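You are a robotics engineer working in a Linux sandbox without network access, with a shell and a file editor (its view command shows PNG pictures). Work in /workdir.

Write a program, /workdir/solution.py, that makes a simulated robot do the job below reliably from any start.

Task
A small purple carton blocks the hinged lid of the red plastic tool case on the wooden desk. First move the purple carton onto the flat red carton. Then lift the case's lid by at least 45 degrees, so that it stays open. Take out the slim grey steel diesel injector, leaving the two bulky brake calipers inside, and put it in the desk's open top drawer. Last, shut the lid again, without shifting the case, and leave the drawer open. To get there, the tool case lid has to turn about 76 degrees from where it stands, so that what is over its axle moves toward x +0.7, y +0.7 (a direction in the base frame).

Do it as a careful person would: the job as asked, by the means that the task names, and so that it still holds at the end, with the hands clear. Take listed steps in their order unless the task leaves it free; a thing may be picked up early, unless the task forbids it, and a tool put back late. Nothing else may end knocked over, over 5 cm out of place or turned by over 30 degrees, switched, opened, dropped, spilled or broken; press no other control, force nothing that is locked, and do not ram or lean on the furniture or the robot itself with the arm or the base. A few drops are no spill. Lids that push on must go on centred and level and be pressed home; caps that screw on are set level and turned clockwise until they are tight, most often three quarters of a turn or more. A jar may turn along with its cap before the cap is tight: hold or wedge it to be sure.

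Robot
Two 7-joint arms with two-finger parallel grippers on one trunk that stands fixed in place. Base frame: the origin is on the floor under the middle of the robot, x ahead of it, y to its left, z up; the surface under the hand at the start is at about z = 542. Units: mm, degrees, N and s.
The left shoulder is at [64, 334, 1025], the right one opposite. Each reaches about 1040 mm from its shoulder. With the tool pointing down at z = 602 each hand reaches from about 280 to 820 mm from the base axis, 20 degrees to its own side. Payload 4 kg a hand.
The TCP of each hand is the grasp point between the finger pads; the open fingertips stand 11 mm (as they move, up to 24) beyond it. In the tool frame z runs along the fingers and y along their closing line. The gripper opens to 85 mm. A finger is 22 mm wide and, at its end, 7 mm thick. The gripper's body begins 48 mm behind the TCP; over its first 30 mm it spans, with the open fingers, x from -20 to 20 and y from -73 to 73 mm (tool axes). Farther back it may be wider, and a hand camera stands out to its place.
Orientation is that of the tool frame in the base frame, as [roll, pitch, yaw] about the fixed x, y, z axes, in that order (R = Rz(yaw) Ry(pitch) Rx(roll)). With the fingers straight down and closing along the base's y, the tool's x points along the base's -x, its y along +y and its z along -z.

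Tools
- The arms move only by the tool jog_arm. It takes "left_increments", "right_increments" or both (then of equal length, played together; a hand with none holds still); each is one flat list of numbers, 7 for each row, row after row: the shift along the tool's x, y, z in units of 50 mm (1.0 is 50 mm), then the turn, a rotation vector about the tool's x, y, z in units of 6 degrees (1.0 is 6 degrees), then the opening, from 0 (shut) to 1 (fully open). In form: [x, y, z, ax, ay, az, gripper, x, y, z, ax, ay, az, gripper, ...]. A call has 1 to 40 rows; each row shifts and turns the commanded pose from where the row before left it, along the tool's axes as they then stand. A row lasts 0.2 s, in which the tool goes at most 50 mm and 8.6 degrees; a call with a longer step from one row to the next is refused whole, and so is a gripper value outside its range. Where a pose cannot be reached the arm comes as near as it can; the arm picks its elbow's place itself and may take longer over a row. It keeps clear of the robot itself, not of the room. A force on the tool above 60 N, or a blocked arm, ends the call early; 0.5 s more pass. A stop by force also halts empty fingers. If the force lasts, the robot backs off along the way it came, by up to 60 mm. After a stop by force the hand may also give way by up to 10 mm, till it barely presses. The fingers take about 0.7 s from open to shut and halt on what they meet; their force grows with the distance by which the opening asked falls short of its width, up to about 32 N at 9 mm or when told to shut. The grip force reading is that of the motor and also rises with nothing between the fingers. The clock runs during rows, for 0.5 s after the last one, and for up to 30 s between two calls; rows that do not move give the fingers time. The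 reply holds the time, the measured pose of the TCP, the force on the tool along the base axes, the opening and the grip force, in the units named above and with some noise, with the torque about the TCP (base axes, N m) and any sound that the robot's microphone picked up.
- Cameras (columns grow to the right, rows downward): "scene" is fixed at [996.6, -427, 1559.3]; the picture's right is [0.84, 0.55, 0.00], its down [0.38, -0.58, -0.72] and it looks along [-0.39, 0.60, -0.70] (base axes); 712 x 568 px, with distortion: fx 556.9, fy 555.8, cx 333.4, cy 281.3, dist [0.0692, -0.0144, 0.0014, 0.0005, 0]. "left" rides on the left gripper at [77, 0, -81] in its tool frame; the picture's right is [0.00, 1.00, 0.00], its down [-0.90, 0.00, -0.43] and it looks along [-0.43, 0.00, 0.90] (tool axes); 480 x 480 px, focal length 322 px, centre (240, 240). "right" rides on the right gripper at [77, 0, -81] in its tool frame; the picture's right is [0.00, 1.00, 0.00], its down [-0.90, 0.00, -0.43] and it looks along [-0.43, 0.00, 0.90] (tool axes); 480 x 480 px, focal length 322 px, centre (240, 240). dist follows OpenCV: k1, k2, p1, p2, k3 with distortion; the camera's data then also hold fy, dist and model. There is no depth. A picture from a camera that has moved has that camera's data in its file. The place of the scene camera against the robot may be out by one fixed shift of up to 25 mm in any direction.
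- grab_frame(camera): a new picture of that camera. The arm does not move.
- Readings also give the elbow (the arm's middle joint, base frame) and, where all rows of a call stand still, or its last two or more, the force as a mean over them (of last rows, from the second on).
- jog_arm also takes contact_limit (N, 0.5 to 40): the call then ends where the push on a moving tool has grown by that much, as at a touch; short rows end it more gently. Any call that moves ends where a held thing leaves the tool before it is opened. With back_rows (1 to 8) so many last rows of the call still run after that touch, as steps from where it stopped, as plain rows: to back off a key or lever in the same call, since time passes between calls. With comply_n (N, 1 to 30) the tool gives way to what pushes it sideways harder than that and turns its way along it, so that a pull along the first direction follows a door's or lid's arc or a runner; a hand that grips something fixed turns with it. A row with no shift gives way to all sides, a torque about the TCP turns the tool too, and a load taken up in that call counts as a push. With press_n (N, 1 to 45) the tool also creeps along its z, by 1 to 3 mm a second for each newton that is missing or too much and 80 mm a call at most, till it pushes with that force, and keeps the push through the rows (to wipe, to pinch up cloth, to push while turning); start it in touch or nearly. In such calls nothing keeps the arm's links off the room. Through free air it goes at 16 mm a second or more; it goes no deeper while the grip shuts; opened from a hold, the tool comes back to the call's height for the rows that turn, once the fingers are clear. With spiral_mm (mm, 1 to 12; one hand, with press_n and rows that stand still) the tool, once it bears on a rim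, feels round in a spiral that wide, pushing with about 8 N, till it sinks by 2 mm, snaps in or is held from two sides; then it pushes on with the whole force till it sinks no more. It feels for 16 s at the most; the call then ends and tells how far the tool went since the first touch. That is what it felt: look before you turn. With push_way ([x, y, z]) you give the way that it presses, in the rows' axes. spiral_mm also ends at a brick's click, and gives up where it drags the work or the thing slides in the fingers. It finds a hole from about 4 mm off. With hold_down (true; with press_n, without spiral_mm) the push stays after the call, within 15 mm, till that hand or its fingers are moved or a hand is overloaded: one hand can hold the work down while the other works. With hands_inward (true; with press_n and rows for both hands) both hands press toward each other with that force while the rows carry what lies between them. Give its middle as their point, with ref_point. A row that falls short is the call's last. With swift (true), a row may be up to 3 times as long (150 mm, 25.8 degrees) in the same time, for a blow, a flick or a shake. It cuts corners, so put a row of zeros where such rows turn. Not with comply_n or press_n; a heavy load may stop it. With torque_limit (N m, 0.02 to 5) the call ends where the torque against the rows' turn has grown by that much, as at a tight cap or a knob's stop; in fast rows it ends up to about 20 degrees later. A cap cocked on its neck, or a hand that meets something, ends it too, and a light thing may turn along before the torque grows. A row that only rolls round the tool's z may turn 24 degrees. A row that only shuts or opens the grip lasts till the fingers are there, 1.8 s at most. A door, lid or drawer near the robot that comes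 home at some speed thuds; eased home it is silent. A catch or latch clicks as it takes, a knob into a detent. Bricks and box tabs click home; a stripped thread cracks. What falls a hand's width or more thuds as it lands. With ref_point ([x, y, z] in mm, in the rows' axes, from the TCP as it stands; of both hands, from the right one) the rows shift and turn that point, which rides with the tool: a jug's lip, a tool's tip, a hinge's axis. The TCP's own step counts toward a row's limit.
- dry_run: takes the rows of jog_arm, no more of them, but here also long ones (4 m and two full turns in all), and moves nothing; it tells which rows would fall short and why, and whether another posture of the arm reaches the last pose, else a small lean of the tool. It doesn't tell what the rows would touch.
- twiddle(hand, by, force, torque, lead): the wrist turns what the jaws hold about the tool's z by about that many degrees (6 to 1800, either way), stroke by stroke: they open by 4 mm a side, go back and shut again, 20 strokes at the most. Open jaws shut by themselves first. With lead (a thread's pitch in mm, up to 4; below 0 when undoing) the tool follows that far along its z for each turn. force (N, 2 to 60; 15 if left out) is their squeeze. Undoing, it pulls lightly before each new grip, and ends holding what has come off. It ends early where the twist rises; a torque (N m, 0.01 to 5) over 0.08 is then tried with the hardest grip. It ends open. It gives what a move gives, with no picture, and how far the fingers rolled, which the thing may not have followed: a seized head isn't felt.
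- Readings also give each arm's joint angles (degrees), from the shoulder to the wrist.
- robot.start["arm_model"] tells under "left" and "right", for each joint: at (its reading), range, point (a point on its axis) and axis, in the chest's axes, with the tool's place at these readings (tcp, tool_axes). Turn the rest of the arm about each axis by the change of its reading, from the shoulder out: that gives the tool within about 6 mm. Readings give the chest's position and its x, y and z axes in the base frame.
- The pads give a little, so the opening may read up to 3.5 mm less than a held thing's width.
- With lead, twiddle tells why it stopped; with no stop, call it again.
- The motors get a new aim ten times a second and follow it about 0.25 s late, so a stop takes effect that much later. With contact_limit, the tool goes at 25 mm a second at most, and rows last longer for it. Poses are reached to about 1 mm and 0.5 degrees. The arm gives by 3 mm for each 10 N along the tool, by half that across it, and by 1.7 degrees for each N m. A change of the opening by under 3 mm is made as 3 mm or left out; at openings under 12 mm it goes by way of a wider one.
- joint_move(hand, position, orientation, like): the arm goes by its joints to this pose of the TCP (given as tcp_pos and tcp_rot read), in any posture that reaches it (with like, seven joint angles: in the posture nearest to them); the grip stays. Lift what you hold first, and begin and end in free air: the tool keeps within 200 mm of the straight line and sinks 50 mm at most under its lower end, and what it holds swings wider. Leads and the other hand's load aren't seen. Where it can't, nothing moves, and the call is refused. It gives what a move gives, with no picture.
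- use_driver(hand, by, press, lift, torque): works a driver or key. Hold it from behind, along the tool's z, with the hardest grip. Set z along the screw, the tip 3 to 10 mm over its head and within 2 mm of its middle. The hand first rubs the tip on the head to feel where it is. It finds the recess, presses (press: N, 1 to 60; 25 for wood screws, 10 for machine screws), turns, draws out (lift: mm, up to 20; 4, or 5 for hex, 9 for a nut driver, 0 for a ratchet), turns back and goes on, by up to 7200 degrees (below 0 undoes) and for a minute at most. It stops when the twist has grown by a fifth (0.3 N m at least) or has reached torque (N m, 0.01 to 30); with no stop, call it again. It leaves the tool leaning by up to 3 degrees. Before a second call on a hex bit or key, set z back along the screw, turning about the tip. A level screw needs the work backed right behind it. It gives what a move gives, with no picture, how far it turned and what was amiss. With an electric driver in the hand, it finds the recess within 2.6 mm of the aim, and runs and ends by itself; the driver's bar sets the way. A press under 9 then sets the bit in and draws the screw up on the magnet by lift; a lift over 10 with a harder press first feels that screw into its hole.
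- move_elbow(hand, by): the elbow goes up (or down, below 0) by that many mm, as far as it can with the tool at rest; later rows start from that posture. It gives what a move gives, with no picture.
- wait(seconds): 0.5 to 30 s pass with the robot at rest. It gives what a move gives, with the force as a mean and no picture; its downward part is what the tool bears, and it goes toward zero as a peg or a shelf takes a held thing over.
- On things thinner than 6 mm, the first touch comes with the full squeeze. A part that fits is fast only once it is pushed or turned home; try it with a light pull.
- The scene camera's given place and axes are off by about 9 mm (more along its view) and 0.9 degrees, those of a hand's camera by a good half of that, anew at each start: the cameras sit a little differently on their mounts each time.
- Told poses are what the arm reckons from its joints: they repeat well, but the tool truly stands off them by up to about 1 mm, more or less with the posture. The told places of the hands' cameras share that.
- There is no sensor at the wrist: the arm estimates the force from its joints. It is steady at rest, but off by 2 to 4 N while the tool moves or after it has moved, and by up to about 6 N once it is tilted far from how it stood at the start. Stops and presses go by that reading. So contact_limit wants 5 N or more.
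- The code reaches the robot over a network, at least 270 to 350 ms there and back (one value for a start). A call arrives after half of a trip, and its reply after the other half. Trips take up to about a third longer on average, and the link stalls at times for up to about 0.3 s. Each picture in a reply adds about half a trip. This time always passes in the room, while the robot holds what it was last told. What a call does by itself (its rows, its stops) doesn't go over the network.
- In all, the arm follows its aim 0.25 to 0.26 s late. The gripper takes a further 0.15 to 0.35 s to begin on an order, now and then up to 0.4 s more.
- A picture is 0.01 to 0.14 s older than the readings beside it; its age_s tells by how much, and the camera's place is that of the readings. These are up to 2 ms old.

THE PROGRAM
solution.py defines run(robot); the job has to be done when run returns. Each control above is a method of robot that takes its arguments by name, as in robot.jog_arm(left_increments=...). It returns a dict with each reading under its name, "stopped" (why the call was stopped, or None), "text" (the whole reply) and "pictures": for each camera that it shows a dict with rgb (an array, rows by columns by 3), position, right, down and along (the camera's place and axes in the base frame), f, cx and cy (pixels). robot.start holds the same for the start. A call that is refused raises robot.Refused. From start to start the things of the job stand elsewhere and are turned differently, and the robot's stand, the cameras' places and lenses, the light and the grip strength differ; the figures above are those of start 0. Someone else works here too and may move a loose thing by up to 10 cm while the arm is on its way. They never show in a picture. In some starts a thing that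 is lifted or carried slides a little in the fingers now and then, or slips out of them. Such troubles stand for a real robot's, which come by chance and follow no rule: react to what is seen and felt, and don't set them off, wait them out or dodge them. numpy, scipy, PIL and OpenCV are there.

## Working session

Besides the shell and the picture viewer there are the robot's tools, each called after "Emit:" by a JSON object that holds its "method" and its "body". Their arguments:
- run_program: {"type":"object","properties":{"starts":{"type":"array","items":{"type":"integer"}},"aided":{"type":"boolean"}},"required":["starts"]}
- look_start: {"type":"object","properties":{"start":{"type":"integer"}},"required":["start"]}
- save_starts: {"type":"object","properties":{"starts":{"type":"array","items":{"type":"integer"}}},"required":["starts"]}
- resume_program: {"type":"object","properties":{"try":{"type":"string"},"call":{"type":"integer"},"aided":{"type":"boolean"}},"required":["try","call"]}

Start 0 reads:
clock: 0.0
left_tcp_pos: [311.3, 210.6, 1193.5]
left_tcp_rot: [179.9, -0.2, 180.0]
left_force: [0.0, 0.0, 0.0]
left_wrist_torque: [0.0, 0.0, 0.0]
left_opening: 85.1
left_finger_force: 0.1
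left_joint angles: [42.8, -4.7, 15.7, 83.8, 1.3, 100.9, 153.0]
left_elbow: [40.0, 356.0, 1444.1]
right_tcp_pos: [369.3, -71.1, 1197.2]
right_tcp_rot: [-180.0, -0.1, 179.9]
right_force: [0.0, 0.0, 0.0]
right_wrist_torque: [0.0, 0.0, 0.0]
right_opening: 85.1
right_finger_force: 0.0
right_joint angles: [38.7, 13.5, -1.4, 63.2, 0.3, 103.4, 139.9]
right_elbow: [140.1, -273.1, 1433.9]
chest position: [-0.1, 0.1, 1024.8]
chest axes: [[1.0, -0.0002, 0.0], [0.0002, 1.0, 0.0], [0.0, 0.0, 1.0]]
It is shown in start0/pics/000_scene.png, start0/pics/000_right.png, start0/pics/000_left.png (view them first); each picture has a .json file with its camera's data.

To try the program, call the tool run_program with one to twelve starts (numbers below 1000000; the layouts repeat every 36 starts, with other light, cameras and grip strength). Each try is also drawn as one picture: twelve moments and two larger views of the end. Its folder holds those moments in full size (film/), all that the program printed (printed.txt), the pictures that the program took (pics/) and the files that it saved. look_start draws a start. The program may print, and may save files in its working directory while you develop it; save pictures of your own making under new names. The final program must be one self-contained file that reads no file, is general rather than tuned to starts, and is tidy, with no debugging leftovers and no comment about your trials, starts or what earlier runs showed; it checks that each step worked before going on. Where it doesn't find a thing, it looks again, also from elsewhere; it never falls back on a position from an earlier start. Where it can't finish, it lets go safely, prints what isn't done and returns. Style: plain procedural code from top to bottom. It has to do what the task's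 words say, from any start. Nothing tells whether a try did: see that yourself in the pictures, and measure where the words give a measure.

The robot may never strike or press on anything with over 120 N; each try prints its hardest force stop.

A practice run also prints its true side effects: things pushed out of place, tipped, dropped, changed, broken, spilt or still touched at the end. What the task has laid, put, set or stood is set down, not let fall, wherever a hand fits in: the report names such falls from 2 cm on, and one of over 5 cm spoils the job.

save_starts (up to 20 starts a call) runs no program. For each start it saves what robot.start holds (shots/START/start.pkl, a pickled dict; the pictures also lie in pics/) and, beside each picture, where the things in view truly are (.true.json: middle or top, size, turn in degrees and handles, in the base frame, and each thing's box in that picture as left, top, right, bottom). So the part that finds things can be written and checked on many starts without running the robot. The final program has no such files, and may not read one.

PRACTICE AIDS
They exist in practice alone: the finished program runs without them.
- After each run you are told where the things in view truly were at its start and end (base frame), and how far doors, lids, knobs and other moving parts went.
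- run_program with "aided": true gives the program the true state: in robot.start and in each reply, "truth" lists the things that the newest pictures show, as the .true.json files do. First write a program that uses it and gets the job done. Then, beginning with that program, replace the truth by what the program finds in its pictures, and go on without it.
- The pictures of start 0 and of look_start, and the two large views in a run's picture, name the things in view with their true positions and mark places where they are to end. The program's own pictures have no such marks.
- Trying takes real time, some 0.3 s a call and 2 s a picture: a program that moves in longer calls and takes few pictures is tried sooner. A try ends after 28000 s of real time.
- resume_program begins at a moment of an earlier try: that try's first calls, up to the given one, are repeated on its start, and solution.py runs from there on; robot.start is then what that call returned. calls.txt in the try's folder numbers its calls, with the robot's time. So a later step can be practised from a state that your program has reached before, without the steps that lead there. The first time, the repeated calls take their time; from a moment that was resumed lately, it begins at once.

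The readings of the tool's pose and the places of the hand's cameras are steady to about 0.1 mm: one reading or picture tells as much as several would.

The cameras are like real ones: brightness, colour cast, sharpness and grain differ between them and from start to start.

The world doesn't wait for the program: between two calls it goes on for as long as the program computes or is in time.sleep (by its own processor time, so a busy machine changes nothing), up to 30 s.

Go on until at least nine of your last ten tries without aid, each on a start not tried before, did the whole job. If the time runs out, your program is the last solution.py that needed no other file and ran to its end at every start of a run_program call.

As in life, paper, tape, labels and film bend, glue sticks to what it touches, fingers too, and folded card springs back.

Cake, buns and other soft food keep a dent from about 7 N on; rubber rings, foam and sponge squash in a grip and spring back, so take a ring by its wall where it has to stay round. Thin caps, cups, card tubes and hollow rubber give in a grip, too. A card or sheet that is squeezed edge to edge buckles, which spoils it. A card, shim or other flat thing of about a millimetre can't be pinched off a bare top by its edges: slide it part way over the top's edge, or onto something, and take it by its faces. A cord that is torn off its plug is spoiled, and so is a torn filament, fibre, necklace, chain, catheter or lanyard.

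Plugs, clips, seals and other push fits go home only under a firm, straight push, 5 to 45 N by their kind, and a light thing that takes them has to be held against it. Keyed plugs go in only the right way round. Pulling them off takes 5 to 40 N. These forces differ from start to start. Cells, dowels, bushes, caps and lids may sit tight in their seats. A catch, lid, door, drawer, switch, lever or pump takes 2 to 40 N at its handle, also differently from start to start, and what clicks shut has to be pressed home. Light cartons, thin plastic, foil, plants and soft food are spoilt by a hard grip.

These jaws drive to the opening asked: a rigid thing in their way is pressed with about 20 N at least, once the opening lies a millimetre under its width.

```bash
cd /workdir; ls -laR . | head -50; cat start0/pics/*.json; nproc; free -g; python3 -c "import cv2,scipy,numpy;print(cv2.__version__,scipy.__version__,numpy.__version__)"; pip list 2>/dev/null
```

```text
.:
total 16
drwxr-xr-x  4 agent agent 4096 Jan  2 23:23 .
drwxr-xr-x 22 root  root  4096 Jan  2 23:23 ..
drwxr-xr-x  2 agent agent 4096 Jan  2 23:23 pics
drwxr-xr-x  3 agent agent 4096 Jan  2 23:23 start0

./pics:
total 8
drwxr-xr-x 2 agent agent 4096 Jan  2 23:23 .
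drwxr-xr-x 4 agent agent 4096 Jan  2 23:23 ..

./start0:
total 12
drwxr-xr-x 3 agent agent 4096 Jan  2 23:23 .
drwxr-xr-x 4 agent agent 4096 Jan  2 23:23 ..
drwxr-xr-x 2 agent agent 4096 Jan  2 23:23 pics

./start0/pics:
total 1204
drwxr-xr-x 2 agent agent   4096 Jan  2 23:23 .
drwxr-xr-x 3 agent agent   4096 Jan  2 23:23 ..
-rw-r--r-- 1 agent agent    193 Jan  1  1970 000_left.json
-rw-r--r-- 1 agent agent 309448 Jan  1  1970 000_left.png
-rw-r--r-- 1 agent agent    193 Jan  1  1970 000_right.json
-rw-r--r-- 1 agent agent 344636 Jan  1  1970 000_right.png
-rw-r--r-- 1 agent agent    273 Jan  1  1970 000_scene.json
-rw-r--r-- 1 agent agent 550709 Jan  1  1970 000_scene.png
{"position": [236.3, 210.6, 1273.8], "right": [0.0004, 1.0, 0.0026], "down": [0.9029, -0.0015, 0.4297], "along": [0.4297, 0.0022, -0.9029], "f": 321.5, "cx": 240.0, "cy": 240.0, "age_s": 0.111}{"position": [293.3, -70.7, 1278.7], "right": [0.0019, 1.0, 0.0019], "down": [0.9022, -0.0025, 0.4312], "along": [0.4312, 0.0009, -0.9022], "f": 321.5, "cx": 240.0, "cy": 240.0, "age_s": 0.115}{"position": [996.6, -427.0, 1559.3], "right": [0.8359, 0.5489, 0.0], "down": [0.3831, -0.5834, -0.7161], "along": [-0.3931, 0.5986, -0.698], "f": 556.9, "cx": 333.4, "cy": 281.3, "fy": 555.8, "dist": [0.0692, -0.0144, 0.0014, 0.0005, 0], "model": "radial", "age_s": 0.126}2
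               total        used        free      shared  buff/cache   available
Mem:               3           0           3           0           0           3
Swap:              0           0           0
4.12.0 1.16.1 2.3.5
```

View /workdir/start0/pics/000_scene.png

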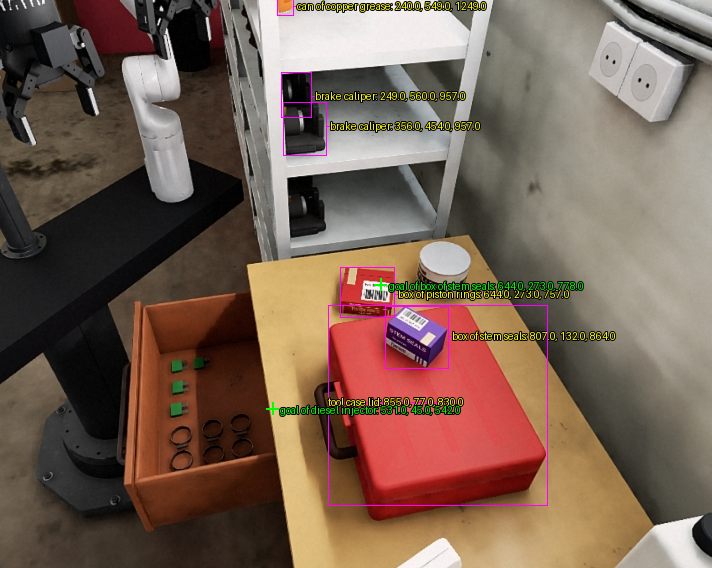

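View /workdir/start0/pics/000_right.png

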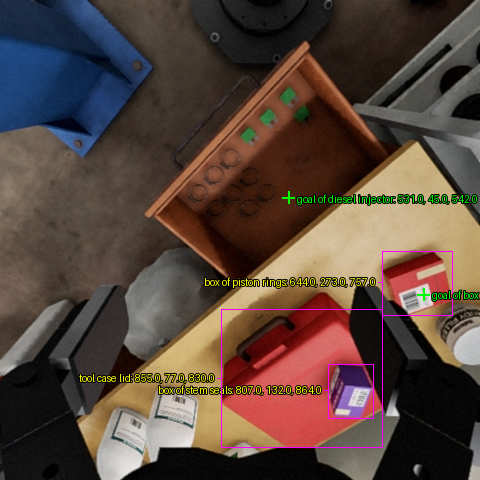

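View /workdir/start0/pics/000_left.png

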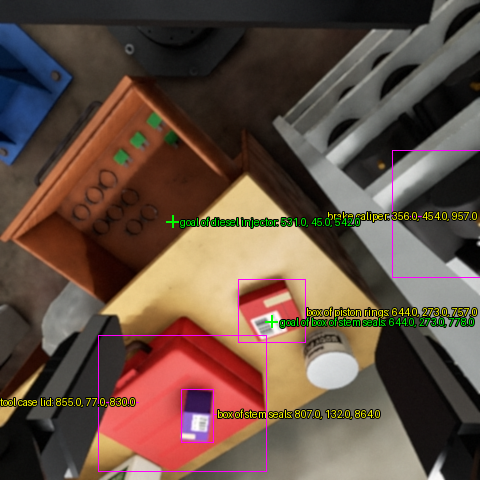

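Emit:
{"method": "save_starts", "body": {"starts": [0,1,2,3,4,5,6,7,8,9,10,11,12,13,14,15,16,17,18,19]}}

```text
shots/0: start.pkl, pics/000_scene.true.json, pics/000_right.true.json, pics/000_left.true.json
shots/1: start.pkl, pics/000_scene.true.json, pics/000_right.true.json, pics/000_left.true.json
shots/2: start.pkl, pics/000_scene.true.json, pics/000_right.true.json, pics/000_left.true.json
shots/3: start.pkl, pics/000_scene.true.json, pics/000_right.true.json, pics/000_left.true.json
shots/4: start.pkl, pics/000_scene.true.json, pics/000_right.true.json, pics/000_left.true.json
shots/5: start.pkl, pics/000_scene.true.json, pics/000_right.true.json, pics/000_left.true.json
shots/6: start.pkl, pics/000_scene.true.json, pics/000_right.true.json, pics/000_left.true.json
shots/7: start.pkl, pics/000_scene.true.json, pics/000_right.true.json, pics/000_left.true.json
shots/8: start.pkl, pics/000_scene.true.json, pics/000_right.true.json, pics/000_left.true.json
shots/9: start.pkl, pics/000_scene.true.json, pics/000_right.true.json, pics/000_left.true.json
shots/10: start.pkl, pics/000_scene.true.json, pics/000_right.true.json, pics/000_left.true.json
shots/11: start.pkl, pics/000_scene.true.json, pics/000_right.true.json, pics/000_left.true.json
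shots/12: start.pkl, pics/000_scene.true.json, pics/000_right.true.json, pics/000_left.true.json
shots/13: start.pkl, pics/000_scene.true.json, pics/000_right.true.json, pics/000_left.true.json
shots/14: start.pkl, pics/000_scene.true.json, pics/000_right.true.json, pics/000_left.true.json
shots/15: start.pkl, pics/000_scene.true.json, pics/000_right.true.json, pics/000_left.true.json
shots/16: start.pkl, pics/000_scene.true.json, pics/000_right.true.json, pics/000_left.true.json
shots/17: start.pkl, pics/000_scene.true.json, pics/000_right.true.json, pics/000_left.true.json
shots/18: start.pkl, pics/000_scene.true.json, pics/000_right.true.json, pics/000_left.true.json
shots/19: start.pkl, pics/000_scene.true.json, pics/000_right.true.json, pics/000_left.true.json
```

```bash
cd /workdir; ls shots shots/0 shots/0/pics; cat shots/0/pics/*.true.json
```

```text
shots:
0
1
10
11
12
13
14
15
16
17
18
19
2
3
4
5
6
7
8
9

shots/0:
pics
start.pkl

shots/0/pics:
000_left.json
000_left.png
000_left.true.json
000_right.json
000_right.png
000_right.true.json
000_scene.json
000_scene.png
000_scene.true.json
{"time_s": 0.0, "things": [{"name": "box of stem seals", "centre": [807.0, 132.0, 864.0], "size": [80.0, 50.0, 50.0], "yaw": 173.0, "tilt": 0, "foot_top_z": [839.0, 889.0], "box": [181, 389, 213, 442]}, {"name": "box of piston rings", "centre": [644.0, 273.0, 757.0], "size": [100.0, 100.0, 35.0], "yaw": 25.0, "tilt": 0, "foot_top_z": [740.0, 775.0], "box": [238, 279, 305, 342]}, {"name": "tool case lid", "centre": [855.0, 77.0, 830.0], "handles": [[762.0, -16.0, 824.0]], "moves": "turns", "axis": [-0.71, 0.71, 0.0], "pivot": [945.0, 167.0, 799.0], "now": -0.0, "shut_open": [0.0, 105.0], "box": [98, 335, 266, 471]}, {"name": "wooden desk top drawer", "top": [531.0, 45.0, 542.0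], "size": [376.0, 405.0], "yaw": -45.0}, {"name": "can of copper grease", "centre": [240.0, 549.0, 1249.0], "size": [65.0, 65.0, 218.0], "yaw": -44.0, "tilt": 0, "foot_top_z": [1140.0, 1358.0]}, {"name": "brake caliper", "centre": [356.0, 454.0, 957.0], "size": [120.0, 95.0, 74.0], "yaw": -45.0, "tilt": 0, "foot_top_z": [920.0, 994.0], "box": [392, 150, 480, 277]}, {"name": "brake caliper", "centre": [249.0, 560.0, 957.0], "size": [120.0, 95.0, 74.0], "yaw": -44.0, "tilt": 0, "foot_top_z": [920.0, 994.0]}]}{"time_s": 0.0, "things": [{"name": "box of stem seals", "centre": [807.0, 132.0, 864.0], "size": [80.0, 50.0, 50.0], "yaw": 173.0, "tilt": 0, "foot_top_z": [839.0, 889.0], "box": [328, 364, 373, 418]}, {"name": "box of piston rings", "centre": [644.0, 273.0, 757.0], "size": [100.0, 100.0, 35.0], "yaw": 25.0, "tilt": 0, "foot_top_z": [740.0, 775.0], "box": [382, 251, 452, 315]}, {"name": "tool case lid", "centre": [855.0, 77.0, 830.0], "handles": [[762.0, -16.0, 824.0]], "moves": "turns", "axis": [-0.71, 0.71, 0.0], "pivot": [945.0, 167.0, 799.0], "now": -0.0, "shut_open": [0.0, 105.0], "box": [221, 309, 382, 447]}, {"name": "wooden desk top drawer", "top": [531.0, 45.0, 542.0], "size": [376.0, 405.0], "yaw": -45.0}, {"name": "can of copper grease", "centre": [240.0, 549.0, 1249.0], "size": [65.0, 65.0, 218.0], "yaw": -44.0, "tilt": 0, "foot_top_z": [1140.0, 1358.0]}, {"name": "brake caliper", "centre": [356.0, 454.0, 957.0], "size": [120.0, 95.0, 74.0], "yaw": -45.0, "tilt": 0, "foot_top_z": [920.0, 994.0]}, {"name": "brake caliper", "centre": [249.0, 560.0, 957.0], "size": [120.0, 95.0, 74.0], "yaw": -44.0, "tilt": 0, "foot_top_z": [920.0, 994.0]}]}{"time_s": 0.0, "things": [{"name": "box of stem seals", "centre": [807.0, 132.0, 864.0], "size": [80.0, 50.0, 50.0], "yaw":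 173.0, "tilt": 0, "foot_top_z": [839.0, 889.0], "box": [385, 306, 448, 368]}, {"name": "box of piston rings", "centre": [644.0, 273.0, 757.0], "size": [100.0, 100.0, 35.0], "yaw": 25.0, "tilt": 0, "foot_top_z": [740.0, 775.0], "box": [340, 267, 394, 317]}, {"name": "tool case lid", "centre": [855.0, 77.0, 830.0], "handles": [[762.0, -16.0, 824.0]], "moves": "turns", "axis": [-0.71, 0.71, 0.0], "pivot": [945.0, 167.0, 799.0], "now": -0.0, "shut_open": [0.0, 105.0], "box": [328, 305, 547, 505]}, {"name": "wooden desk top drawer", "top": [531.0, 45.0, 542.0], "size": [376.0, 405.0], "yaw": -45.0}, {"name": "can of copper grease", "centre": [240.0, 549.0, 1249.0], "size": [65.0, 65.0, 218.0], "yaw": -44.0, "tilt": 0, "foot_top_z": [1140.0, 1358.0], "box": [277, -21, 293, 15]}, {"name": "brake caliper", "centre": [356.0, 454.0, 957.0], "size": [120.0, 95.0, 74.0], "yaw": -45.0, "tilt": 0, "foot_top_z": [920.0, 994.0], "box": [283, 102, 326, 155]}, {"name": "brake caliper", "centre": [249.0, 560.0, 957.0], "size": [120.0, 95.0, 74.0], "yaw": -44.0, "tilt": 0, "foot_top_z": [920.0, 994.0], "box": [281, 72, 311, 117]}]}
```

```bash
cd /workdir; cat > show.py <<'E'
import pickle,json,glob,sys
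import numpy as np
for s in map(int,sys.argv[1:]):
    d=pickle.load(open(f'shots/{s}/start.pkl','rb'))
    th={}
    for c in ['scene','left','right']:
        for t in json.load(open(f'shots/{s}/pics/000_{c}.true.json'))['things']:
            th[(t['name'],tuple(t.get('centre',t.get('top'))))]=t
    print('==',s,'L',d['left_tcp_pos'],d['left_tcp_rot'],'R',d['right_tcp_pos'],d['right_tcp_rot'],'chest',d['chest position'],'cam',d['pictures']['scene']['position'])
    for k,t in th.items():
        if 'caliper' in k[0] or 'copper' in k[0]: continue
        print('   ',{a:b for a,b in t.items() if a not in('box','moves')})
E
python3 show.py $(seq 0 19); python3 -c "
import pickle
d=pickle.load(open('shots/0/start.pkl','rb'))
for k,v in d.items():
    if k!='pictures': print(k,v)
for c,p in d['pictures'].items(): print(c,{k:(v if k!='rgb' else v.shape) for k,v in p.items()})
"
```

```text
== 0 L [311.3, 210.6, 1193.5] [179.9, -0.2, 180.0] R [369.3, -71.1, 1197.2] [-180.0, -0.1, 179.9] chest [-0.1, 0.1, 1024.8] cam [ 996.6 -427.  1559.3]
    {'name': 'box of stem seals', 'centre': [807.0, 132.0, 864.0], 'size': [80.0, 50.0, 50.0], 'yaw': 173.0, 'tilt': 0, 'foot_top_z': [839.0, 889.0]}
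    {'name': 'box of piston rings', 'centre': [644.0, 273.0, 757.0], 'size': [100.0, 100.0, 35.0], 'yaw': 25.0, 'tilt': 0, 'foot_top_z': [740.0, 775.0]}
    {'name': 'tool case lid', 'centre': [855.0, 77.0, 830.0], 'handles': [[762.0, -16.0, 824.0]], 'axis': [-0.71, 0.71, 0.0], 'pivot': [945.0, 167.0, 799.0], 'now': -0.0, 'shut_open': [0.0, 105.0]}
    {'name': 'wooden desk top drawer', 'top': [531.0, 45.0, 542.0], 'size': [376.0, 405.0], 'yaw': -45.0}
== 1 L [322.1, 193.9, 1190.0] [180.0, 0.0, 180.0] R [355.4, -122.7, 1166.8] [-180.0, 0.0, -179.9] chest [-0.1, 0.0, 1024.6] cam [1122.5   33.3 1676.8]
    {'name': 'box of stem seals', 'centre': [869.0, -50.0, 864.0], 'size': [80.0, 50.0, 50.0], 'yaw': -101.0, 'tilt': 0, 'foot_top_z': [839.0, 889.0]}
    {'name': 'box of piston rings', 'centre': [564.0, 254.0, 757.0], 'size': [100.0, 100.0, 35.0], 'yaw': -62.0, 'tilt': 0, 'foot_top_z': [740.0, 775.0]}
    {'name': 'tool case lid', 'centre': [855.0, 77.0, 830.0], 'handles': [[762.0, -16.0, 824.0]], 'axis': [-0.71, 0.71, 0.0], 'pivot': [944.0, 166.0, 799.0], 'now': -0.0, 'shut_open': [0.0, 105.0]}
    {'name': 'wooden desk top drawer', 'top': [602.0, 45.0, 542.0], 'size': [376.0, 405.0], 'yaw': -45.0}
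== 2 L [368.8, -74.7, 1166.7] [180.0, 0.0, -180.0] R [352.7, -489.2, 1166.6] [-180.0, 0.0, -180.0] chest [0.1, -0.1, 1025.0] cam [  199.2 -1091.9  1411.9]
    {'name': 'box of stem seals', 'centre': [794.0, -617.0, 864.0], 'size': [80.0, 50.0, 50.0], 'yaw': -30.0, 'tilt': 0, 'foot_top_z': [839.0, 889.0]}
    {'name': 'box of piston rings', 'centre': [654.0, -229.0, 757.0], 'size': [100.0, 100.0, 35.0], 'yaw': 61.0, 'tilt': 0, 'foot_top_z': [740.0, 775.0]}
    {'name': 'tool case lid', 'centre': [760.0, -550.0, 830.0], 'handles': [[628.0, -550.0, 824.0]], 'axis': [0.0, 1.0, 0.0], 'pivot': [886.0, -550.0, 799.0], 'now': -0.0, 'shut_open': [0.0, 105.0]}
    {'name': 'wooden desk top drawer', 'top': [458.0, -344.0, 542.0], 'size': [376.0, 405.0], 'yaw': -90.0}
== 3 L [354.5, 126.6, 1215.2] [180.0, 0.0, -180.0] R [344.0, -152.2, 1167.0] [-179.9, 0.1, -180.0] chest [0.0, 0.0, 1024.8] cam [1016.  -335.7 1678.2]
    {'name': 'box of stem seals', 'centre': [885.0, 22.0, 864.0], 'size': [80.0, 50.0, 50.0], 'yaw': 15.0, 'tilt': 0, 'foot_top_z': [839.0, 889.0]}
    {'name': 'box of piston rings', 'centre': [611.0, 106.0, 757.0], 'size': [100.0, 100.0, 35.0], 'yaw': -149.0, 'tilt': 0, 'foot_top_z': [740.0, 775.0]}
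    {'name': 'tool case lid', 'centre': [875.0, -15.0, 830.0], 'handles': [[782.0, -108.0, 824.0]], 'axis': [-0.71, 0.71, 0.0], 'pivot': [965.0, 75.0, 799.0], 'now': -0.0, 'shut_open': [0.0, 105.0]}
    {'name': 'wooden desk top drawer', 'top': [531.0, 45.0, 542.0], 'size': [376.0, 405.0], 'yaw': -45.0}
== 4 L [458.0, -37.3, 1166.8] [180.0, 0.1, 179.9] R [344.2, -420.1, 1166.8] [-179.9, 0.1, -179.9] chest [-0.0, -0.0, 1024.7] cam [ -53.8 -841.8 1459. ]
    {'name': 'box of stem seals', 'centre': [751.0, -465.0, 864.0], 'size': [80.0, 50.0, 50.0], 'yaw': 91.0, 'tilt': 0, 'foot_top_z': [839.0, 889.0]}
    {'name': 'box of piston rings', 'centre': [626.0, -273.0, 757.0], 'size': [100.0, 100.0, 35.0], 'yaw': 64.0, 'tilt': 0, 'foot_top_z': [740.0, 775.0]}
    {'name': 'tool case lid', 'centre': [777.0, -550.0, 830.0], 'handles': [[645.0, -550.0, 824.0]], 'axis': [0.0, 1.0, 0.0], 'pivot': [903.0, -550.0, 799.0], 'now': -0.0, 'shut_open': [0.0, 105.0]}
    {'name': 'wooden desk top drawer', 'top': [457.0, -344.0, 542.0], 'size': [376.0, 405.0], 'yaw': -90.0}
== 5 L [322.7, 193.1, 1218.4] [180.0, 0.0, -179.9] R [357.1, -117.8, 1166.4] [-180.0, 0.0, -179.9] chest [-0.2, -0.0, 1024.7] cam [1089.4 -899.3 1565.8]
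    {'name': 'box of stem seals', 'centre': [843.0, 117.0, 864.0], 'size': [80.0, 50.0, 50.0], 'yaw': 123.0, 'tilt': 0, 'foot_top_z': [839.0, 889.0]}
    {'name': 'box of piston rings', 'centre': [625.0, 215.0, 757.0], 'size': [100.0, 100.0, 35.0], 'yaw': 130.0, 'tilt': 0, 'foot_top_z': [740.0, 775.0]}
    {'name': 'tool case lid', 'centre': [886.0, 108.0, 830.0], 'handles': [[793.0, 15.0, 824.0]], 'axis': [-0.71, 0.71, 0.0], 'pivot': [976.0, 198.0, 799.0], 'now': -0.0, 'shut_open': [0.0, 105.0]}
    {'name': 'wooden desk top drawer', 'top': [531.0, 45.0, 542.0], 'size': [376.0, 405.0], 'yaw': -45.0}
== 6 L [456.9, -54.5, 1166.7] [-180.0, 0.0, -180.0] R [346.1, -503.5, 1187.1] [180.0, 0.1, 179.9] chest [0.1, 0.1, 1024.6] cam [  677.9 -1009.5  1601.3]
    {'name': 'box of stem seals', 'centre': [568.0, -733.0, 864.0], 'size': [80.0, 50.0, 50.0], 'yaw': 119.0, 'tilt': 0, 'foot_top_z': [839.0, 889.0]}
    {'name': 'box of piston rings', 'centre': [599.0, -356.0, 757.0], 'size': [100.0, 100.0, 35.0], 'yaw': 76.0, 'tilt': 0, 'foot_top_z': [740.0, 775.0]}
    {'name': 'tool case lid', 'centre': [659.0, -636.0, 830.0], 'handles': [[527.0, -636.0, 824.0]], 'axis': [0.0, 1.0, 0.0], 'pivot': [785.0, -636.0, 799.0], 'now': -0.0, 'shut_open': [0.0, 105.0]}
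    {'name': 'wooden desk top drawer', 'top': [458.0, -394.0, 542.0], 'size': [376.0, 405.0], 'yaw': -90.0}
== 7 L [394.3, 236.8, 1167.1] [-180.0, 0.1, -179.7] R [360.1, -108.3, 1166.4] [180.0, 0.0, 180.0] chest [-0.0, -0.0, 1024.5] cam [1021.  -414.4 1634.9]
    {'name': 'box of stem seals', 'centre': [854.0, 58.0, 864.0], 'size': [80.0, 50.0, 50.0], 'yaw': -51.0, 'tilt': 0, 'foot_top_z': [839.0, 889.0]}
    {'name': 'box of piston rings', 'centre': [754.0, 226.0, 757.0], 'size': [100.0, 100.0, 35.0], 'yaw': -69.0, 'tilt': 0, 'foot_top_z': [740.0, 775.0]}
    {'name': 'tool case lid', 'centre': [934.0, 67.0, 830.0], 'handles': [[841.0, -26.0, 824.0]], 'axis': [-0.71, 0.71, 0.0], 'pivot': [1024.0, 157.0, 799.0], 'now': -0.0, 'shut_open': [0.0, 105.0]}
    {'name': 'wooden desk top drawer', 'top': [673.0, 45.0, 542.0], 'size': [376.0, 405.0], 'yaw': -45.0}
== 8 L [459.2, -13.7, 1167.0] [180.0, 0.0, -180.0] R [346.4, -418.7, 1166.8] [-180.0, 0.1, -180.0] chest [0.1, 0.0, 1024.9] cam [ 111.1 -900.4 1517.4]
    {'name': 'box of stem seals', 'centre': [852.0, -668.0, 864.0], 'size': [80.0, 50.0, 50.0], 'yaw': 147.0, 'tilt': 0, 'foot_top_z': [839.0, 889.0]}
    {'name': 'box of piston rings', 'centre': [774.0, -330.0, 757.0], 'size': [100.0, 100.0, 35.0], 'yaw': -120.0, 'tilt': 0, 'foot_top_z': [740.0, 775.0]}
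    {'name': 'tool case lid', 'centre': [842.0, -600.0, 830.0], 'handles': [[710.0, -600.0, 824.0]], 'axis': [0.0, 1.0, 0.0], 'pivot': [968.0, -600.0, 799.0], 'now': -0.0, 'shut_open': [0.0, 105.0]}
    {'name': 'wooden desk top drawer', 'top': [557.0, -394.0, 542.0], 'size': [376.0, 405.0], 'yaw': -90.0}
== 9 L [398.4, 231.1, 1167.4] [179.9, 0.1, -179.8] R [365.9, -88.0, 1201.1] [-180.0, 0.0, 180.0] chest [0.2, 0.0, 1024.9] cam [-243.5 -899.5 2013.8]
    {'name': 'box of stem seals', 'centre': [762.0, 145.0, 864.0], 'size': [80.0, 50.0, 50.0], 'yaw': -139.0, 'tilt': 0, 'foot_top_z': [839.0, 889.0]}
    {'name': 'box of piston rings', 'centre': [578.0, 207.0, 757.0], 'size': [100.0, 100.0, 35.0], 'yaw': 106.0, 'tilt': 0, 'foot_top_z': [740.0, 775.0]}
    {'name': 'tool case lid', 'centre': [835.0, 57.0, 830.0], 'handles': [[742.0, -36.0, 824.0]], 'axis': [-0.71, 0.71, 0.0], 'pivot': [924.0, 146.0, 799.0], 'now': -0.0, 'shut_open': [0.0, 105.0]}
    {'name': 'wooden desk top drawer', 'top': [567.0, 80.0, 542.0], 'size': [376.0, 405.0], 'yaw': -45.0}
== 10 L [376.4, -0.6, 1167.2] [-179.9, 0.0, -179.8] R [301.9, -452.2, 1219.1] [-180.0, 0.0, -179.9] chest [0.1, 0.1, 1025.0] cam [ -217.3 -1070.5  1706.7]
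    {'name': 'box of stem seals', 'centre': [577.0, -532.0, 864.0], 'size': [80.0, 50.0, 50.0], 'yaw': -86.0, 'tilt': 0, 'foot_top_z': [839.0, 889.0]}
    {'name': 'box of piston rings', 'centre': [502.0, -282.0, 757.0], 'size': [100.0, 100.0, 35.0], 'yaw': -105.0, 'tilt': 0, 'foot_top_z': [740.0, 775.0]}
    {'name': 'tool case lid', 'centre': [648.0, -550.0, 830.0], 'handles': [[516.0, -550.0, 824.0]], 'axis': [0.0, 1.0, 0.0], 'pivot': [774.0, -550.0, 799.0], 'now': -0.0, 'shut_open': [0.0, 105.0]}
    {'name': 'wooden desk top drawer', 'top': [407.0, -344.0, 542.0], 'size': [376.0, 405.0], 'yaw': -90.0}
== 11 L [391.3, 241.5, 1167.0] [180.0, 0.1, 179.9] R [356.8, -118.8, 1200.9] [-179.9, 0.0, 179.9] chest [0.0, 0.0, 1024.7] cam [1083.7 -960.  2147.4]
    {'name': 'box of stem seals', 'centre': [774.0, 113.0, 864.0], 'size': [80.0, 50.0, 50.0], 'yaw': 91.0, 'tilt': 0, 'foot_top_z': [839.0, 889.0]}
    {'name': 'box of piston rings', 'centre': [603.0, 275.0, 757.0], 'size': [100.0, 100.0, 35.0], 'yaw': -144.0, 'tilt': 0, 'foot_top_z': [740.0, 775.0]}
    {'name': 'tool case lid', 'centre': [894.0, 116.0, 830.0], 'handles': [[801.0, 23.0, 824.0]], 'axis': [-0.71, 0.71, 0.0], 'pivot': [984.0, 206.0, 799.0], 'now': -0.0, 'shut_open': [0.0, 105.0]}
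    {'name': 'wooden desk top drawer', 'top': [531.0, 45.0, 542.0], 'size': [376.0, 405.0], 'yaw': -45.0}
== 12 L [385.1, 251.4, 1166.7] [180.0, 0.0, 180.0] R [346.2, -146.4, 1166.5] [180.0, 0.0, -180.0] chest [0.1, 0.0, 1024.6] cam [ 508.4  -64.2 1841.2]
    {'name': 'box of stem seals', 'centre': [812.0, 16.0, 864.0], 'size': [80.0, 50.0, 50.0], 'yaw': -4.0, 'tilt': 0, 'foot_top_z': [839.0, 889.0]}
    {'name': 'box of piston rings', 'centre': [476.0, 225.0, 757.0], 'size': [100.0, 100.0, 35.0], 'yaw': 47.0, 'tilt': 0, 'foot_top_z': [740.0, 775.0]}
    {'name': 'tool case lid', 'centre': [797.0, 63.0, 830.0], 'handles': [[704.0, -30.0, 824.0]], 'axis': [-0.71, 0.71, 0.0], 'pivot': [887.0, 153.0, 799.0], 'now': -0.0, 'shut_open': [0.0, 105.0]}
    {'name': 'wooden desk top drawer', 'top': [531.0, 45.0, 542.0], 'size': [376.0, 405.0], 'yaw': -45.0}
== 13 L [354.3, 126.7, 1190.2] [179.9, 0.1, -180.0] R [354.2, -128.2, 1167.2] [179.9, 0.1, 179.9] chest [0.1, -0.1, 1024.8] cam [ 453.  -983.9 1692.4]
    {'name': 'box of stem seals', 'centre': [769.0, -65.0, 864.0], 'size': [80.0, 50.0, 50.0], 'yaw': -75.0, 'tilt': 0, 'foot_top_z': [839.0, 889.0]}
    {'name': 'box of piston rings', 'centre': [537.0, 142.0, 757.0], 'size': [100.0, 100.0, 35.0], 'yaw': 31.0, 'tilt': 0, 'foot_top_z': [740.0, 775.0]}
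    {'name': 'tool case lid', 'centre': [826.0, -22.0, 830.0], 'handles': [[733.0, -115.0, 824.0]], 'axis': [-0.71, 0.71, 0.0], 'pivot': [916.0, 67.0, 799.0], 'now': -0.0, 'shut_open': [0.0, 105.0]}
    {'name': 'wooden desk top drawer', 'top': [567.0, 9.0, 542.0], 'size': [376.0, 405.0], 'yaw': -45.0}
== 14 L [400.8, 225.6, 1166.9] [-180.0, 0.0, -180.0] R [351.6, -133.8, 1166.1] [-179.9, -0.1, -180.0] chest [0.1, 0.0, 1024.7] cam [ 968.7 -437.4 1609.1]
    {'name': 'box of stem seals', 'centre': [832.0, -17.0, 864.0], 'size': [80.0, 50.0, 50.0], 'yaw': -22.0, 'tilt': 0, 'foot_top_z': [839.0, 889.0]}
    {'name': 'box of piston rings', 'centre': [535.0, 131.0, 757.0], 'size': [100.0, 100.0, 35.0], 'yaw': -178.0, 'tilt': 0, 'foot_top_z': [740.0, 775.0]}
    {'name': 'tool case lid', 'centre': [843.0, 65.0, 830.0], 'handles': [[750.0, -28.0, 824.0]], 'axis': [-0.71, 0.71, 0.0], 'pivot': [932.0, 154.0, 799.0], 'now': -0.0, 'shut_open': [0.0, 105.0]}
    {'name': 'wooden desk top drawer', 'top': [531.0, 45.0, 542.0], 'size': [376.0, 405.0], 'yaw': -45.0}
== 15 L [328.5, 184.3, 1231.7] [180.0, 0.1, 179.8] R [369.3, -70.4, 1166.9] [179.9, 0.0, 180.0] chest [0.0, -0.0, 1024.8] cam [ 881.1 -483.5 1622.3]
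    {'name': 'box of stem seals', 'centre': [893.0, 43.0, 864.0], 'size': [80.0, 50.0, 50.0], 'yaw': 65.0, 'tilt': 0, 'foot_top_z': [839.0, 889.0]}
    {'name': 'box of piston rings', 'centre': [593.0, 248.0, 757.0], 'size': [100.0, 100.0, 35.0], 'yaw': 132.0, 'tilt': 0, 'foot_top_z': [740.0, 775.0]}
    {'name': 'tool case lid', 'centre': [910.0, 132.0, 830.0], 'handles': [[817.0, 39.0, 824.0]], 'axis': [-0.71, 0.71, 0.0], 'pivot': [999.0, 221.0, 799.0], 'now': -0.0, 'shut_open': [0.0, 105.0]}
    {'name': 'wooden desk top drawer', 'top': [531.0, 45.0, 542.0], 'size': [376.0, 405.0], 'yaw': -45.0}
== 16 L [331.9, 178.4, 1198.9] [-180.0, 0.1, -179.8] R [362.6, -101.3, 1193.4] [-179.9, 0.0, -180.0] chest [-0.0, -0.1, 1024.8] cam [ 601.9 -754.1 1387.9]
    {'name': 'box of stem seals', 'centre': [756.0, 57.0, 864.0], 'size': [80.0, 50.0, 50.0], 'yaw': 31.0, 'tilt': 0, 'foot_top_z': [839.0, 889.0]}
    {'name': 'box of piston rings', 'centre': [528.0, 283.0, 757.0], 'size': [100.0, 100.0, 35.0], 'yaw': -16.0, 'tilt': 0, 'foot_top_z': [740.0, 775.0]}
    {'name': 'tool case lid', 'centre': [869.0, -8.0, 830.0], 'handles': [[776.0, -101.0, 824.0]], 'axis': [-0.71, 0.71, 0.0], 'pivot': [958.0, 81.0, 799.0], 'now': -0.0, 'shut_open': [0.0, 105.0]}
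    {'name': 'wooden desk top drawer', 'top': [531.0, 45.0, 542.0], 'size': [376.0, 405.0], 'yaw': -45.0}
== 17 L [413.5, 201.1, 1166.6] [180.0, 0.1, 179.9] R [353.7, -128.7, 1166.7] [180.0, 0.0, 180.0] chest [0.1, 0.1, 1024.9] cam [  17.9 -556.5 1370.4]
    {'name': 'box of stem seals', 'centre': [892.0, -41.0, 864.0], 'size': [80.0, 50.0, 50.0], 'yaw': 47.0, 'tilt': 0, 'foot_top_z': [839.0, 889.0]}
    {'name': 'box of piston rings', 'centre': [503.0, 218.0, 757.0], 'size': [100.0, 100.0, 35.0], 'yaw': -41.0, 'tilt': 0, 'foot_top_z': [740.0, 775.0]}
    {'name': 'tool case lid', 'centre': [791.0, 13.0, 830.0], 'handles': [[698.0, -80.0, 824.0]], 'axis': [-0.71, 0.71, 0.0], 'pivot': [880.0, 102.0, 799.0], 'now': -0.0, 'shut_open': [0.0, 105.0]}
    {'name': 'wooden desk top drawer', 'top': [531.0, 45.0, 542.0], 'size': [376.0, 405.0], 'yaw': -45.0}
== 18 L [345.6, 148.0, 1166.6] [180.0, 0.0, 180.0] R [352.8, -130.0, 1166.7] [180.0, 0.0, -180.0] chest [-0.1, 0.0, 1024.7] cam [1150.2  -40.  1649.4]
    {'name': 'box of stem seals', 'centre': [798.0, 50.0, 864.0], 'size': [80.0, 50.0, 50.0], 'yaw': 58.0, 'tilt': 0, 'foot_top_z': [839.0, 889.0]}
    {'name': 'box of piston rings', 'centre': [655.0, 216.0, 757.0], 'size': [100.0, 100.0, 35.0], 'yaw': 150.0, 'tilt': 0, 'foot_top_z': [740.0, 775.0]}
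    {'name': 'tool case lid', 'centre': [859.0, 10.0, 830.0], 'handles': [[766.0, -83.0, 824.0]], 'axis': [-0.71, 0.71, 0.0], 'pivot': [948.0, 100.0, 799.0], 'now': -0.0, 'shut_open': [0.0, 105.0]}
    {'name': 'wooden desk top drawer', 'top': [602.0, 45.0, 542.0], 'size': [376.0, 405.0], 'yaw': -45.0}
== 19 L [342.5, 154.7, 1215.0] [-180.0, 0.0, 179.9] R [361.5, -103.8, 1166.7] [180.0, 0.0, 180.0] chest [0.1, 0.1, 1025.0] cam [ 924.2 -665.4 1413.7]
    {'name': 'box of stem seals', 'centre': [880.0, 75.0, 864.0], 'size': [80.0, 50.0, 50.0], 'yaw': -11.0, 'tilt': 0, 'foot_top_z': [839.0, 889.0]}
    {'name': 'box of piston rings', 'centre': [618.0, 179.0, 757.0], 'size': [100.0, 100.0, 35.0], 'yaw': -108.0, 'tilt': 0, 'foot_top_z': [740.0, 775.0]}
    {'name': 'tool case lid', 'centre': [890.0, 41.0, 830.0], 'handles': [[797.0, -52.0, 824.0]], 'axis': [-0.71, 0.71, 0.0], 'pivot': [979.0, 131.0, 799.0], 'now': -0.0, 'shut_open': [0.0, 105.0]}
    {'name': 'wooden desk top drawer', 'top': [567.0, 9.0, 542.0], 'size': [376.0, 405.0], 'yaw': -45.0}
stopped None
text clock: 0.0
left_tcp_pos: [311.3, 210.6, 1193.5]
left_tcp_rot: [179.9, -0.2, 180.0]
left_force: [0.0, 0.0, 0.0]
left_wrist_torque: [0.0, 0.0, 0.0]
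left_opening: 85.1
left_finger_force: 0.1
left_joint angles: [42.8, -4.7, 15.7, 83.8, 1.3, 100.9, 153.0]
left_elbow: [40.0, 356.0, 1444.1]
right_tcp_pos: [369.3, -71.1, 1197.2]
right_tcp_rot: [-180.0, -0.1, 179.9]
right_force: [0.0, 0.0, 0.0]
right_wrist_torque: [0.0, 0.0, 0.0]
right_opening: 85.1
right_finger_force: 0.0
right_joint angles: [38.7, 13.5, -1.4, 63.2, 0.3, 103.4, 139.9]
right_elbow: [140.1, -273.1, 1433.9]
chest position: [-0.1, 0.1, 1024.8]
chest axes: [[1.0, -0.0002, 0.0], [0.0002, 1.0, 0.0], [0.0, 0.0, 1.0]]
clock 0.0
left_tcp_pos [311.3, 210.6, 1193.5]
left_tcp_rot [179.9, -0.2, 180.0]
left_force [0.0, 0.0, 0.0]
left_wrist_torque [0.0, 0.0, 0.0]
left_opening 85.1
left_finger_force 0.1
left_joint angles [42.8, -4.7, 15.7, 83.8, 1.3, 100.9, 153.0]
left_elbow [40.0, 356.0, 1444.1]
right_tcp_pos [369.3, -71.1, 1197.2]
right_tcp_rot [-180.0, -0.1, 179.9]
right_force [0.0, 0.0, 0.0]
right_wrist_torque [0.0, 0.0, 0.0]
right_opening 85.1
right_finger_force 0.0
right_joint angles [38.7, 13.5, -1.4, 63.2, 0.3, 103.4, 139.9]
right_elbow [140.1, -273.1, 1433.9]
chest position [-0.1, 0.1, 1024.8]
chest axes [[1.0, -0.0002, 0.0], [0.0002, 1.0, 0.0], [0.0, 0.0, 1.0]]
arm_model {'left': {'at': [42.82, -4.67, 15.69, 83.78, 1.28, 100.9, 153.02], 'range': [[-175.0, 175.0], [-126.0, 126.0], [-175.0, 175.0], [2.0, 145.0], [-175.0, 175.0], [-117.0, 117.0], [-175.0, 175.0]], 'point': [[60.0, 330.0, -128.4], [63.7, 333.9, 0.0], [55.4, 350.3, 209.7], [39.9, 356.3, 419.5], [219.6, 257.8, 458.4], [312.3, 210.5, 478.1], [311.7, 210.5, 310.6]], 'axis': [[0.0, 0.0, -1.0], [0.6797, 0.7335, 0.0], [-0.0598, 0.0554, 0.9967], [0.4567, 0.8893, -0.022], [0.8759, -0.4452, 0.1859], [0.4531, 0.8915, -0.0001], [-0.0029, 0.0013, -1.0]], 'slides': [False, False, False, False, False, False, False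], 'tcp': [311.3, 210.7, 168.6], 'tool_axes': [[-1.0, -0.0006, 0.0029], [-0.0006, 1.0, 0.0013], [-0.0029, 0.0013, -1.0]]}, 'right': {'at': [38.72, 13.47, -1.4, 63.19, 0.27, 103.39, 139.92], 'range': [[-175.0, 175.0], [-126.0, 126.0], [-175.0, 175.0], [2.0, 145.0], [-175.0, 175.0], [-117.0, 117.0], [-175.0, 175.0]], 'point': [[60.0, -330.0, -128.4], [63.4, -334.2, 0.0], [105.6, -308.5, 204.6], [139.7, -273.0, 409.2], [291.0, -137.7, 457.4], [369.8, -71.3, 481.8], [369.5, -71.2, 314.3]], 'axis': [[0.0, 0.0, 1.0], [-0.6256, 0.7802, 0.0], [-0.1817, -0.1457, -0.9725], [-0.6439, 0.7651, 0.0057], [-0.7453, -0.6255, -0.2308], [-0.643, 0.7658, 0.0011], [0.0013, -0.0003, 1.0]], 'slides': [False, False, False, False, False, False, False], 'tcp': [369.3, -71.1, 172.3], 'tool_axes': [[-1.0, 0.0011, 0.0013], [0.0011, 1.0, 0.0003], [-0.0013, 0.0003, -1.0]]}}
scene {'position': array([ 996.6, -427. , 1559.3]), 'right': array([0.8359, 0.5489, 0.    ]), 'down': array([ 0.3831, -0.5834, -0.7161]), 'along': array([-0.3931,  0.5986, -0.698 ]), 'f': 556.9, 'cx': 333.4, 'cy': 281.3, 'fy': 555.8, 'dist': array([ 0.0692, -0.0144,  0.0014,  0.0005,  0.    ]), 'model': 'radial', 'age_s': 0.126, 'rgb': (568, 712, 3)}
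right {'position': array([ 293.3,  -70.7, 1278.7]), 'right': array([0.0019, 1.    , 0.0019]), 'down': array([ 0.9022, -0.0025,  0.4312]), 'along': array([ 4.312e-01,  9.000e-04, -9.022e-01]), 'f': 321.5, 'cx': 240.0, 'cy': 240.0, 'age_s': 0.115, 'rgb': (480, 480, 3)}
left {'position': array([ 236.3,  210.6, 1273.8]), 'right': array([4.0e-04, 1.0e+00, 2.6e-03]), 'down': array([ 0.9029, -0.0015,  0.4297]), 'along': array([ 0.4297,  0.0022, -0.9029]), 'f': 321.5, 'cx': 240.0, 'cy': 240.0, 'age_s': 0.111, 'rgb': (480, 480, 3)}
```

```bash
cd /workdir; cat > mont.py <<'E'
import sys,cv2,numpy as np
def mont(files,out,cols,w):
    ims=[]
    for f in files:
        im=cv2.imread(f) if isinstance(f,str) else f
        im=cv2.resize(im,(w,int(w*im.shape[0]/im.shape[1])),interpolation=cv2.INTER_AREA if w<im.shape[1] else cv2.INTER_CUBIC)
        if isinstance(f,str): cv2.putText(im,f[-34:],(3,12),0,0.42,(0,255,255),1)
        ims.append(im)
    h=max(i.shape[0] for i in ims)
    ims=[np.pad(i,((0,h-i.shape[0]),(0,0),(0,0))) for i in ims]
    while len(ims)%cols: ims.append(np.zeros_like(ims[0]))
    cv2.imwrite(out,np.vstack([np.hstack(ims[i:i+cols]) for i in range(0,len(ims),cols)]))
if __name__=='__main__':
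    mont(sys.argv[4:],sys.argv[1],int(sys.argv[2]),int(sys.argv[3]))
E
python3 mont.py /tmp/m1.png 4 480 $(for i in $(seq 0 11); do echo shots/$i/pics/000_scene.png; done)
python3 mont.py /tmp/m2.png 4 480 $(for i in $(seq 12 19); do echo shots/$i/pics/000_scene.png; done)
```

```text
(no output)
```

View /tmp/m1.png

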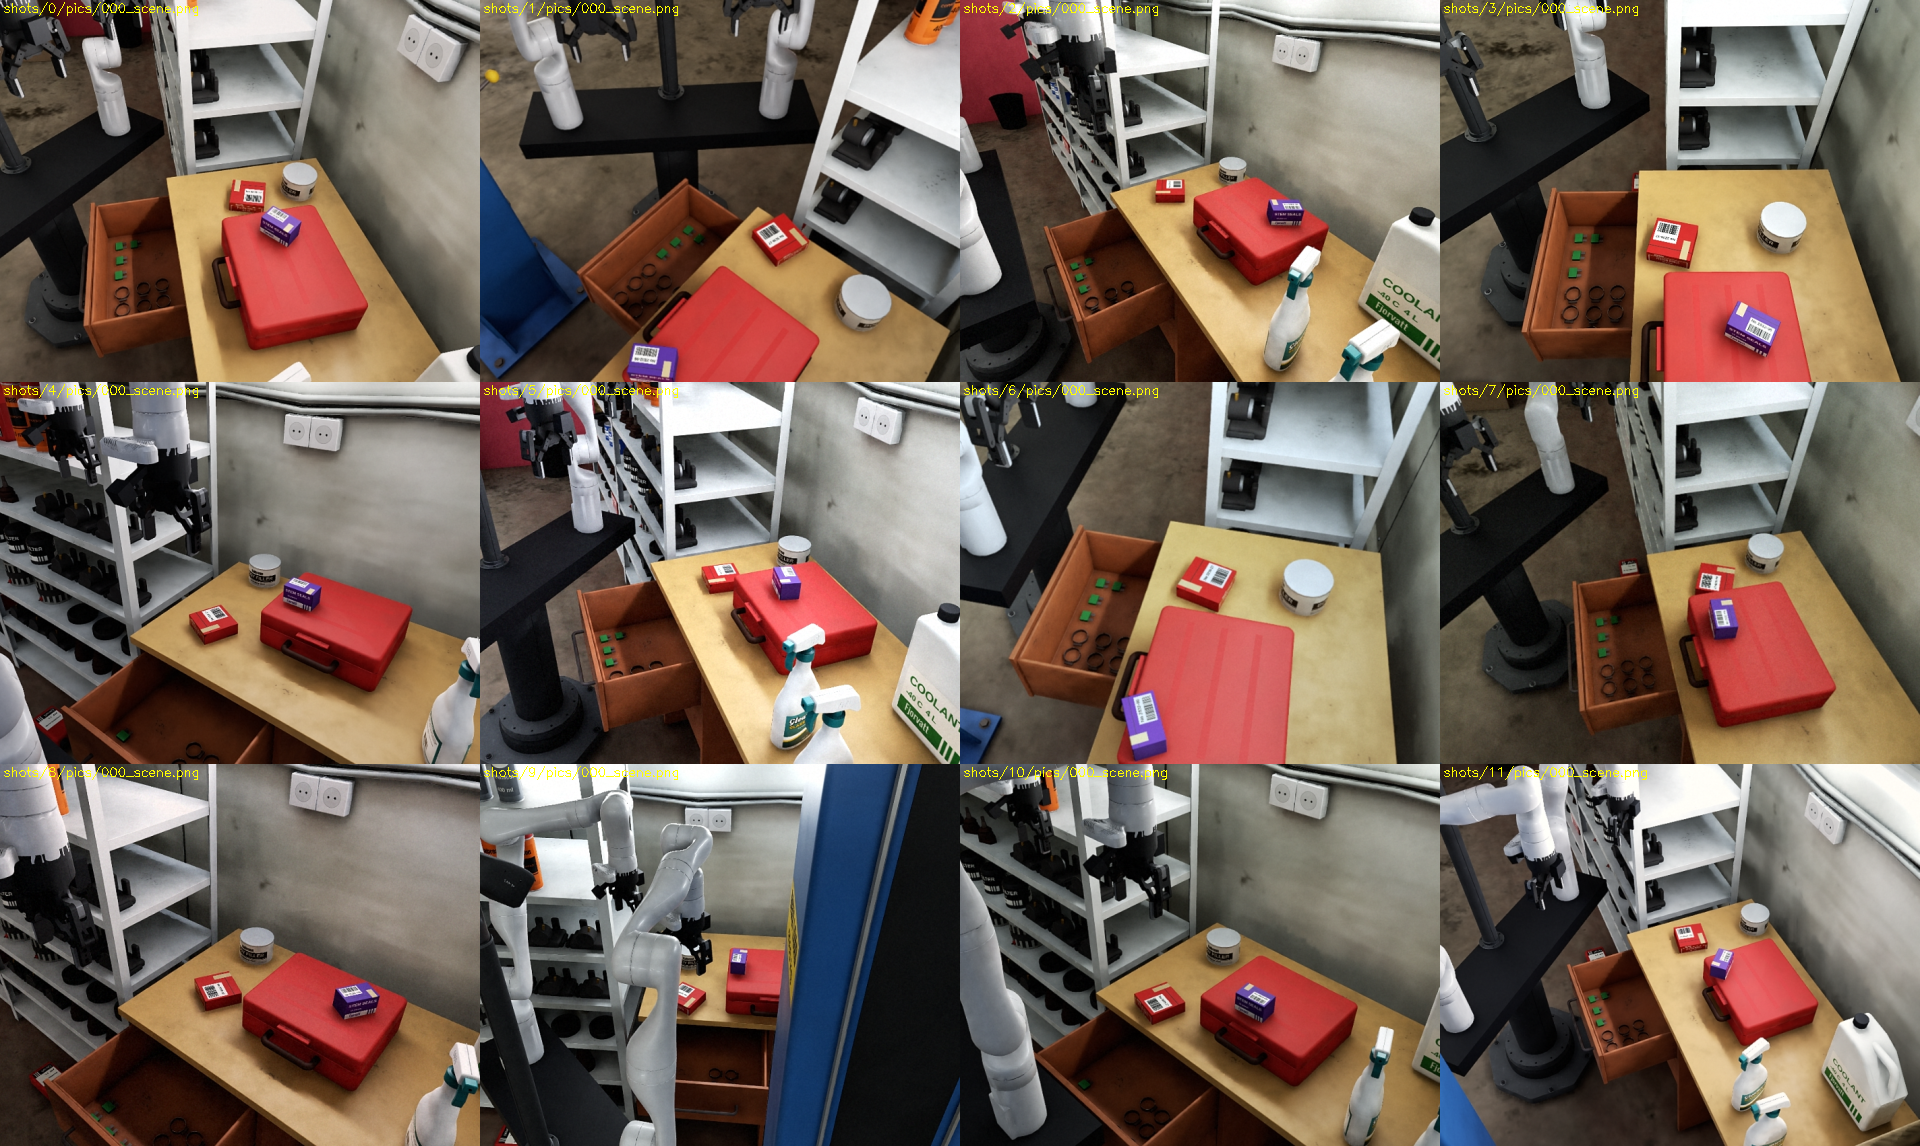

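Emit:
{"method": "save_starts", "body": {"starts": [20,21,22,23,24,25,26,27,28,29,30,31,32,33,34,35]}}

```text
shots/20: start.pkl, pics/000_scene.true.json, pics/000_right.true.json, pics/000_left.true.json
shots/21: start.pkl, pics/000_scene.true.json, pics/000_right.true.json, pics/000_left.true.json
shots/22: start.pkl, pics/000_scene.true.json, pics/000_right.true.json, pics/000_left.true.json
shots/23: start.pkl, pics/000_scene.true.json, pics/000_right.true.json, pics/000_left.true.json
shots/24: start.pkl, pics/000_scene.true.json, pics/000_right.true.json, pics/000_left.true.json
shots/25: start.pkl, pics/000_scene.true.json, pics/000_right.true.json, pics/000_left.true.json
shots/26: start.pkl, pics/000_scene.true.json, pics/000_right.true.json, pics/000_left.true.json
shots/27: start.pkl, pics/000_scene.true.json, pics/000_right.true.json, pics/000_left.true.json
shots/28: start.pkl, pics/000_scene.true.json, pics/000_right.true.json, pics/000_left.true.json
shots/29: start.pkl, pics/000_scene.true.json, pics/000_right.true.json, pics/000_left.true.json
shots/30: start.pkl, pics/000_scene.true.json, pics/000_right.true.json, pics/000_left.true.json
shots/31: start.pkl, pics/000_scene.true.json, pics/000_right.true.json, pics/000_left.true.json
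shots/32: start.pkl, pics/000_scene.true.json, pics/000_right.true.json, pics/000_left.true.json
shots/33: start.pkl, pics/000_scene.true.json, pics/000_right.true.json, pics/000_left.true.json
shots/34: start.pkl, pics/000_scene.true.json, pics/000_right.true.json, pics/000_left.true.json
shots/35: start.pkl, pics/000_scene.true.json, pics/000_right.true.json, pics/000_left.true.json
```

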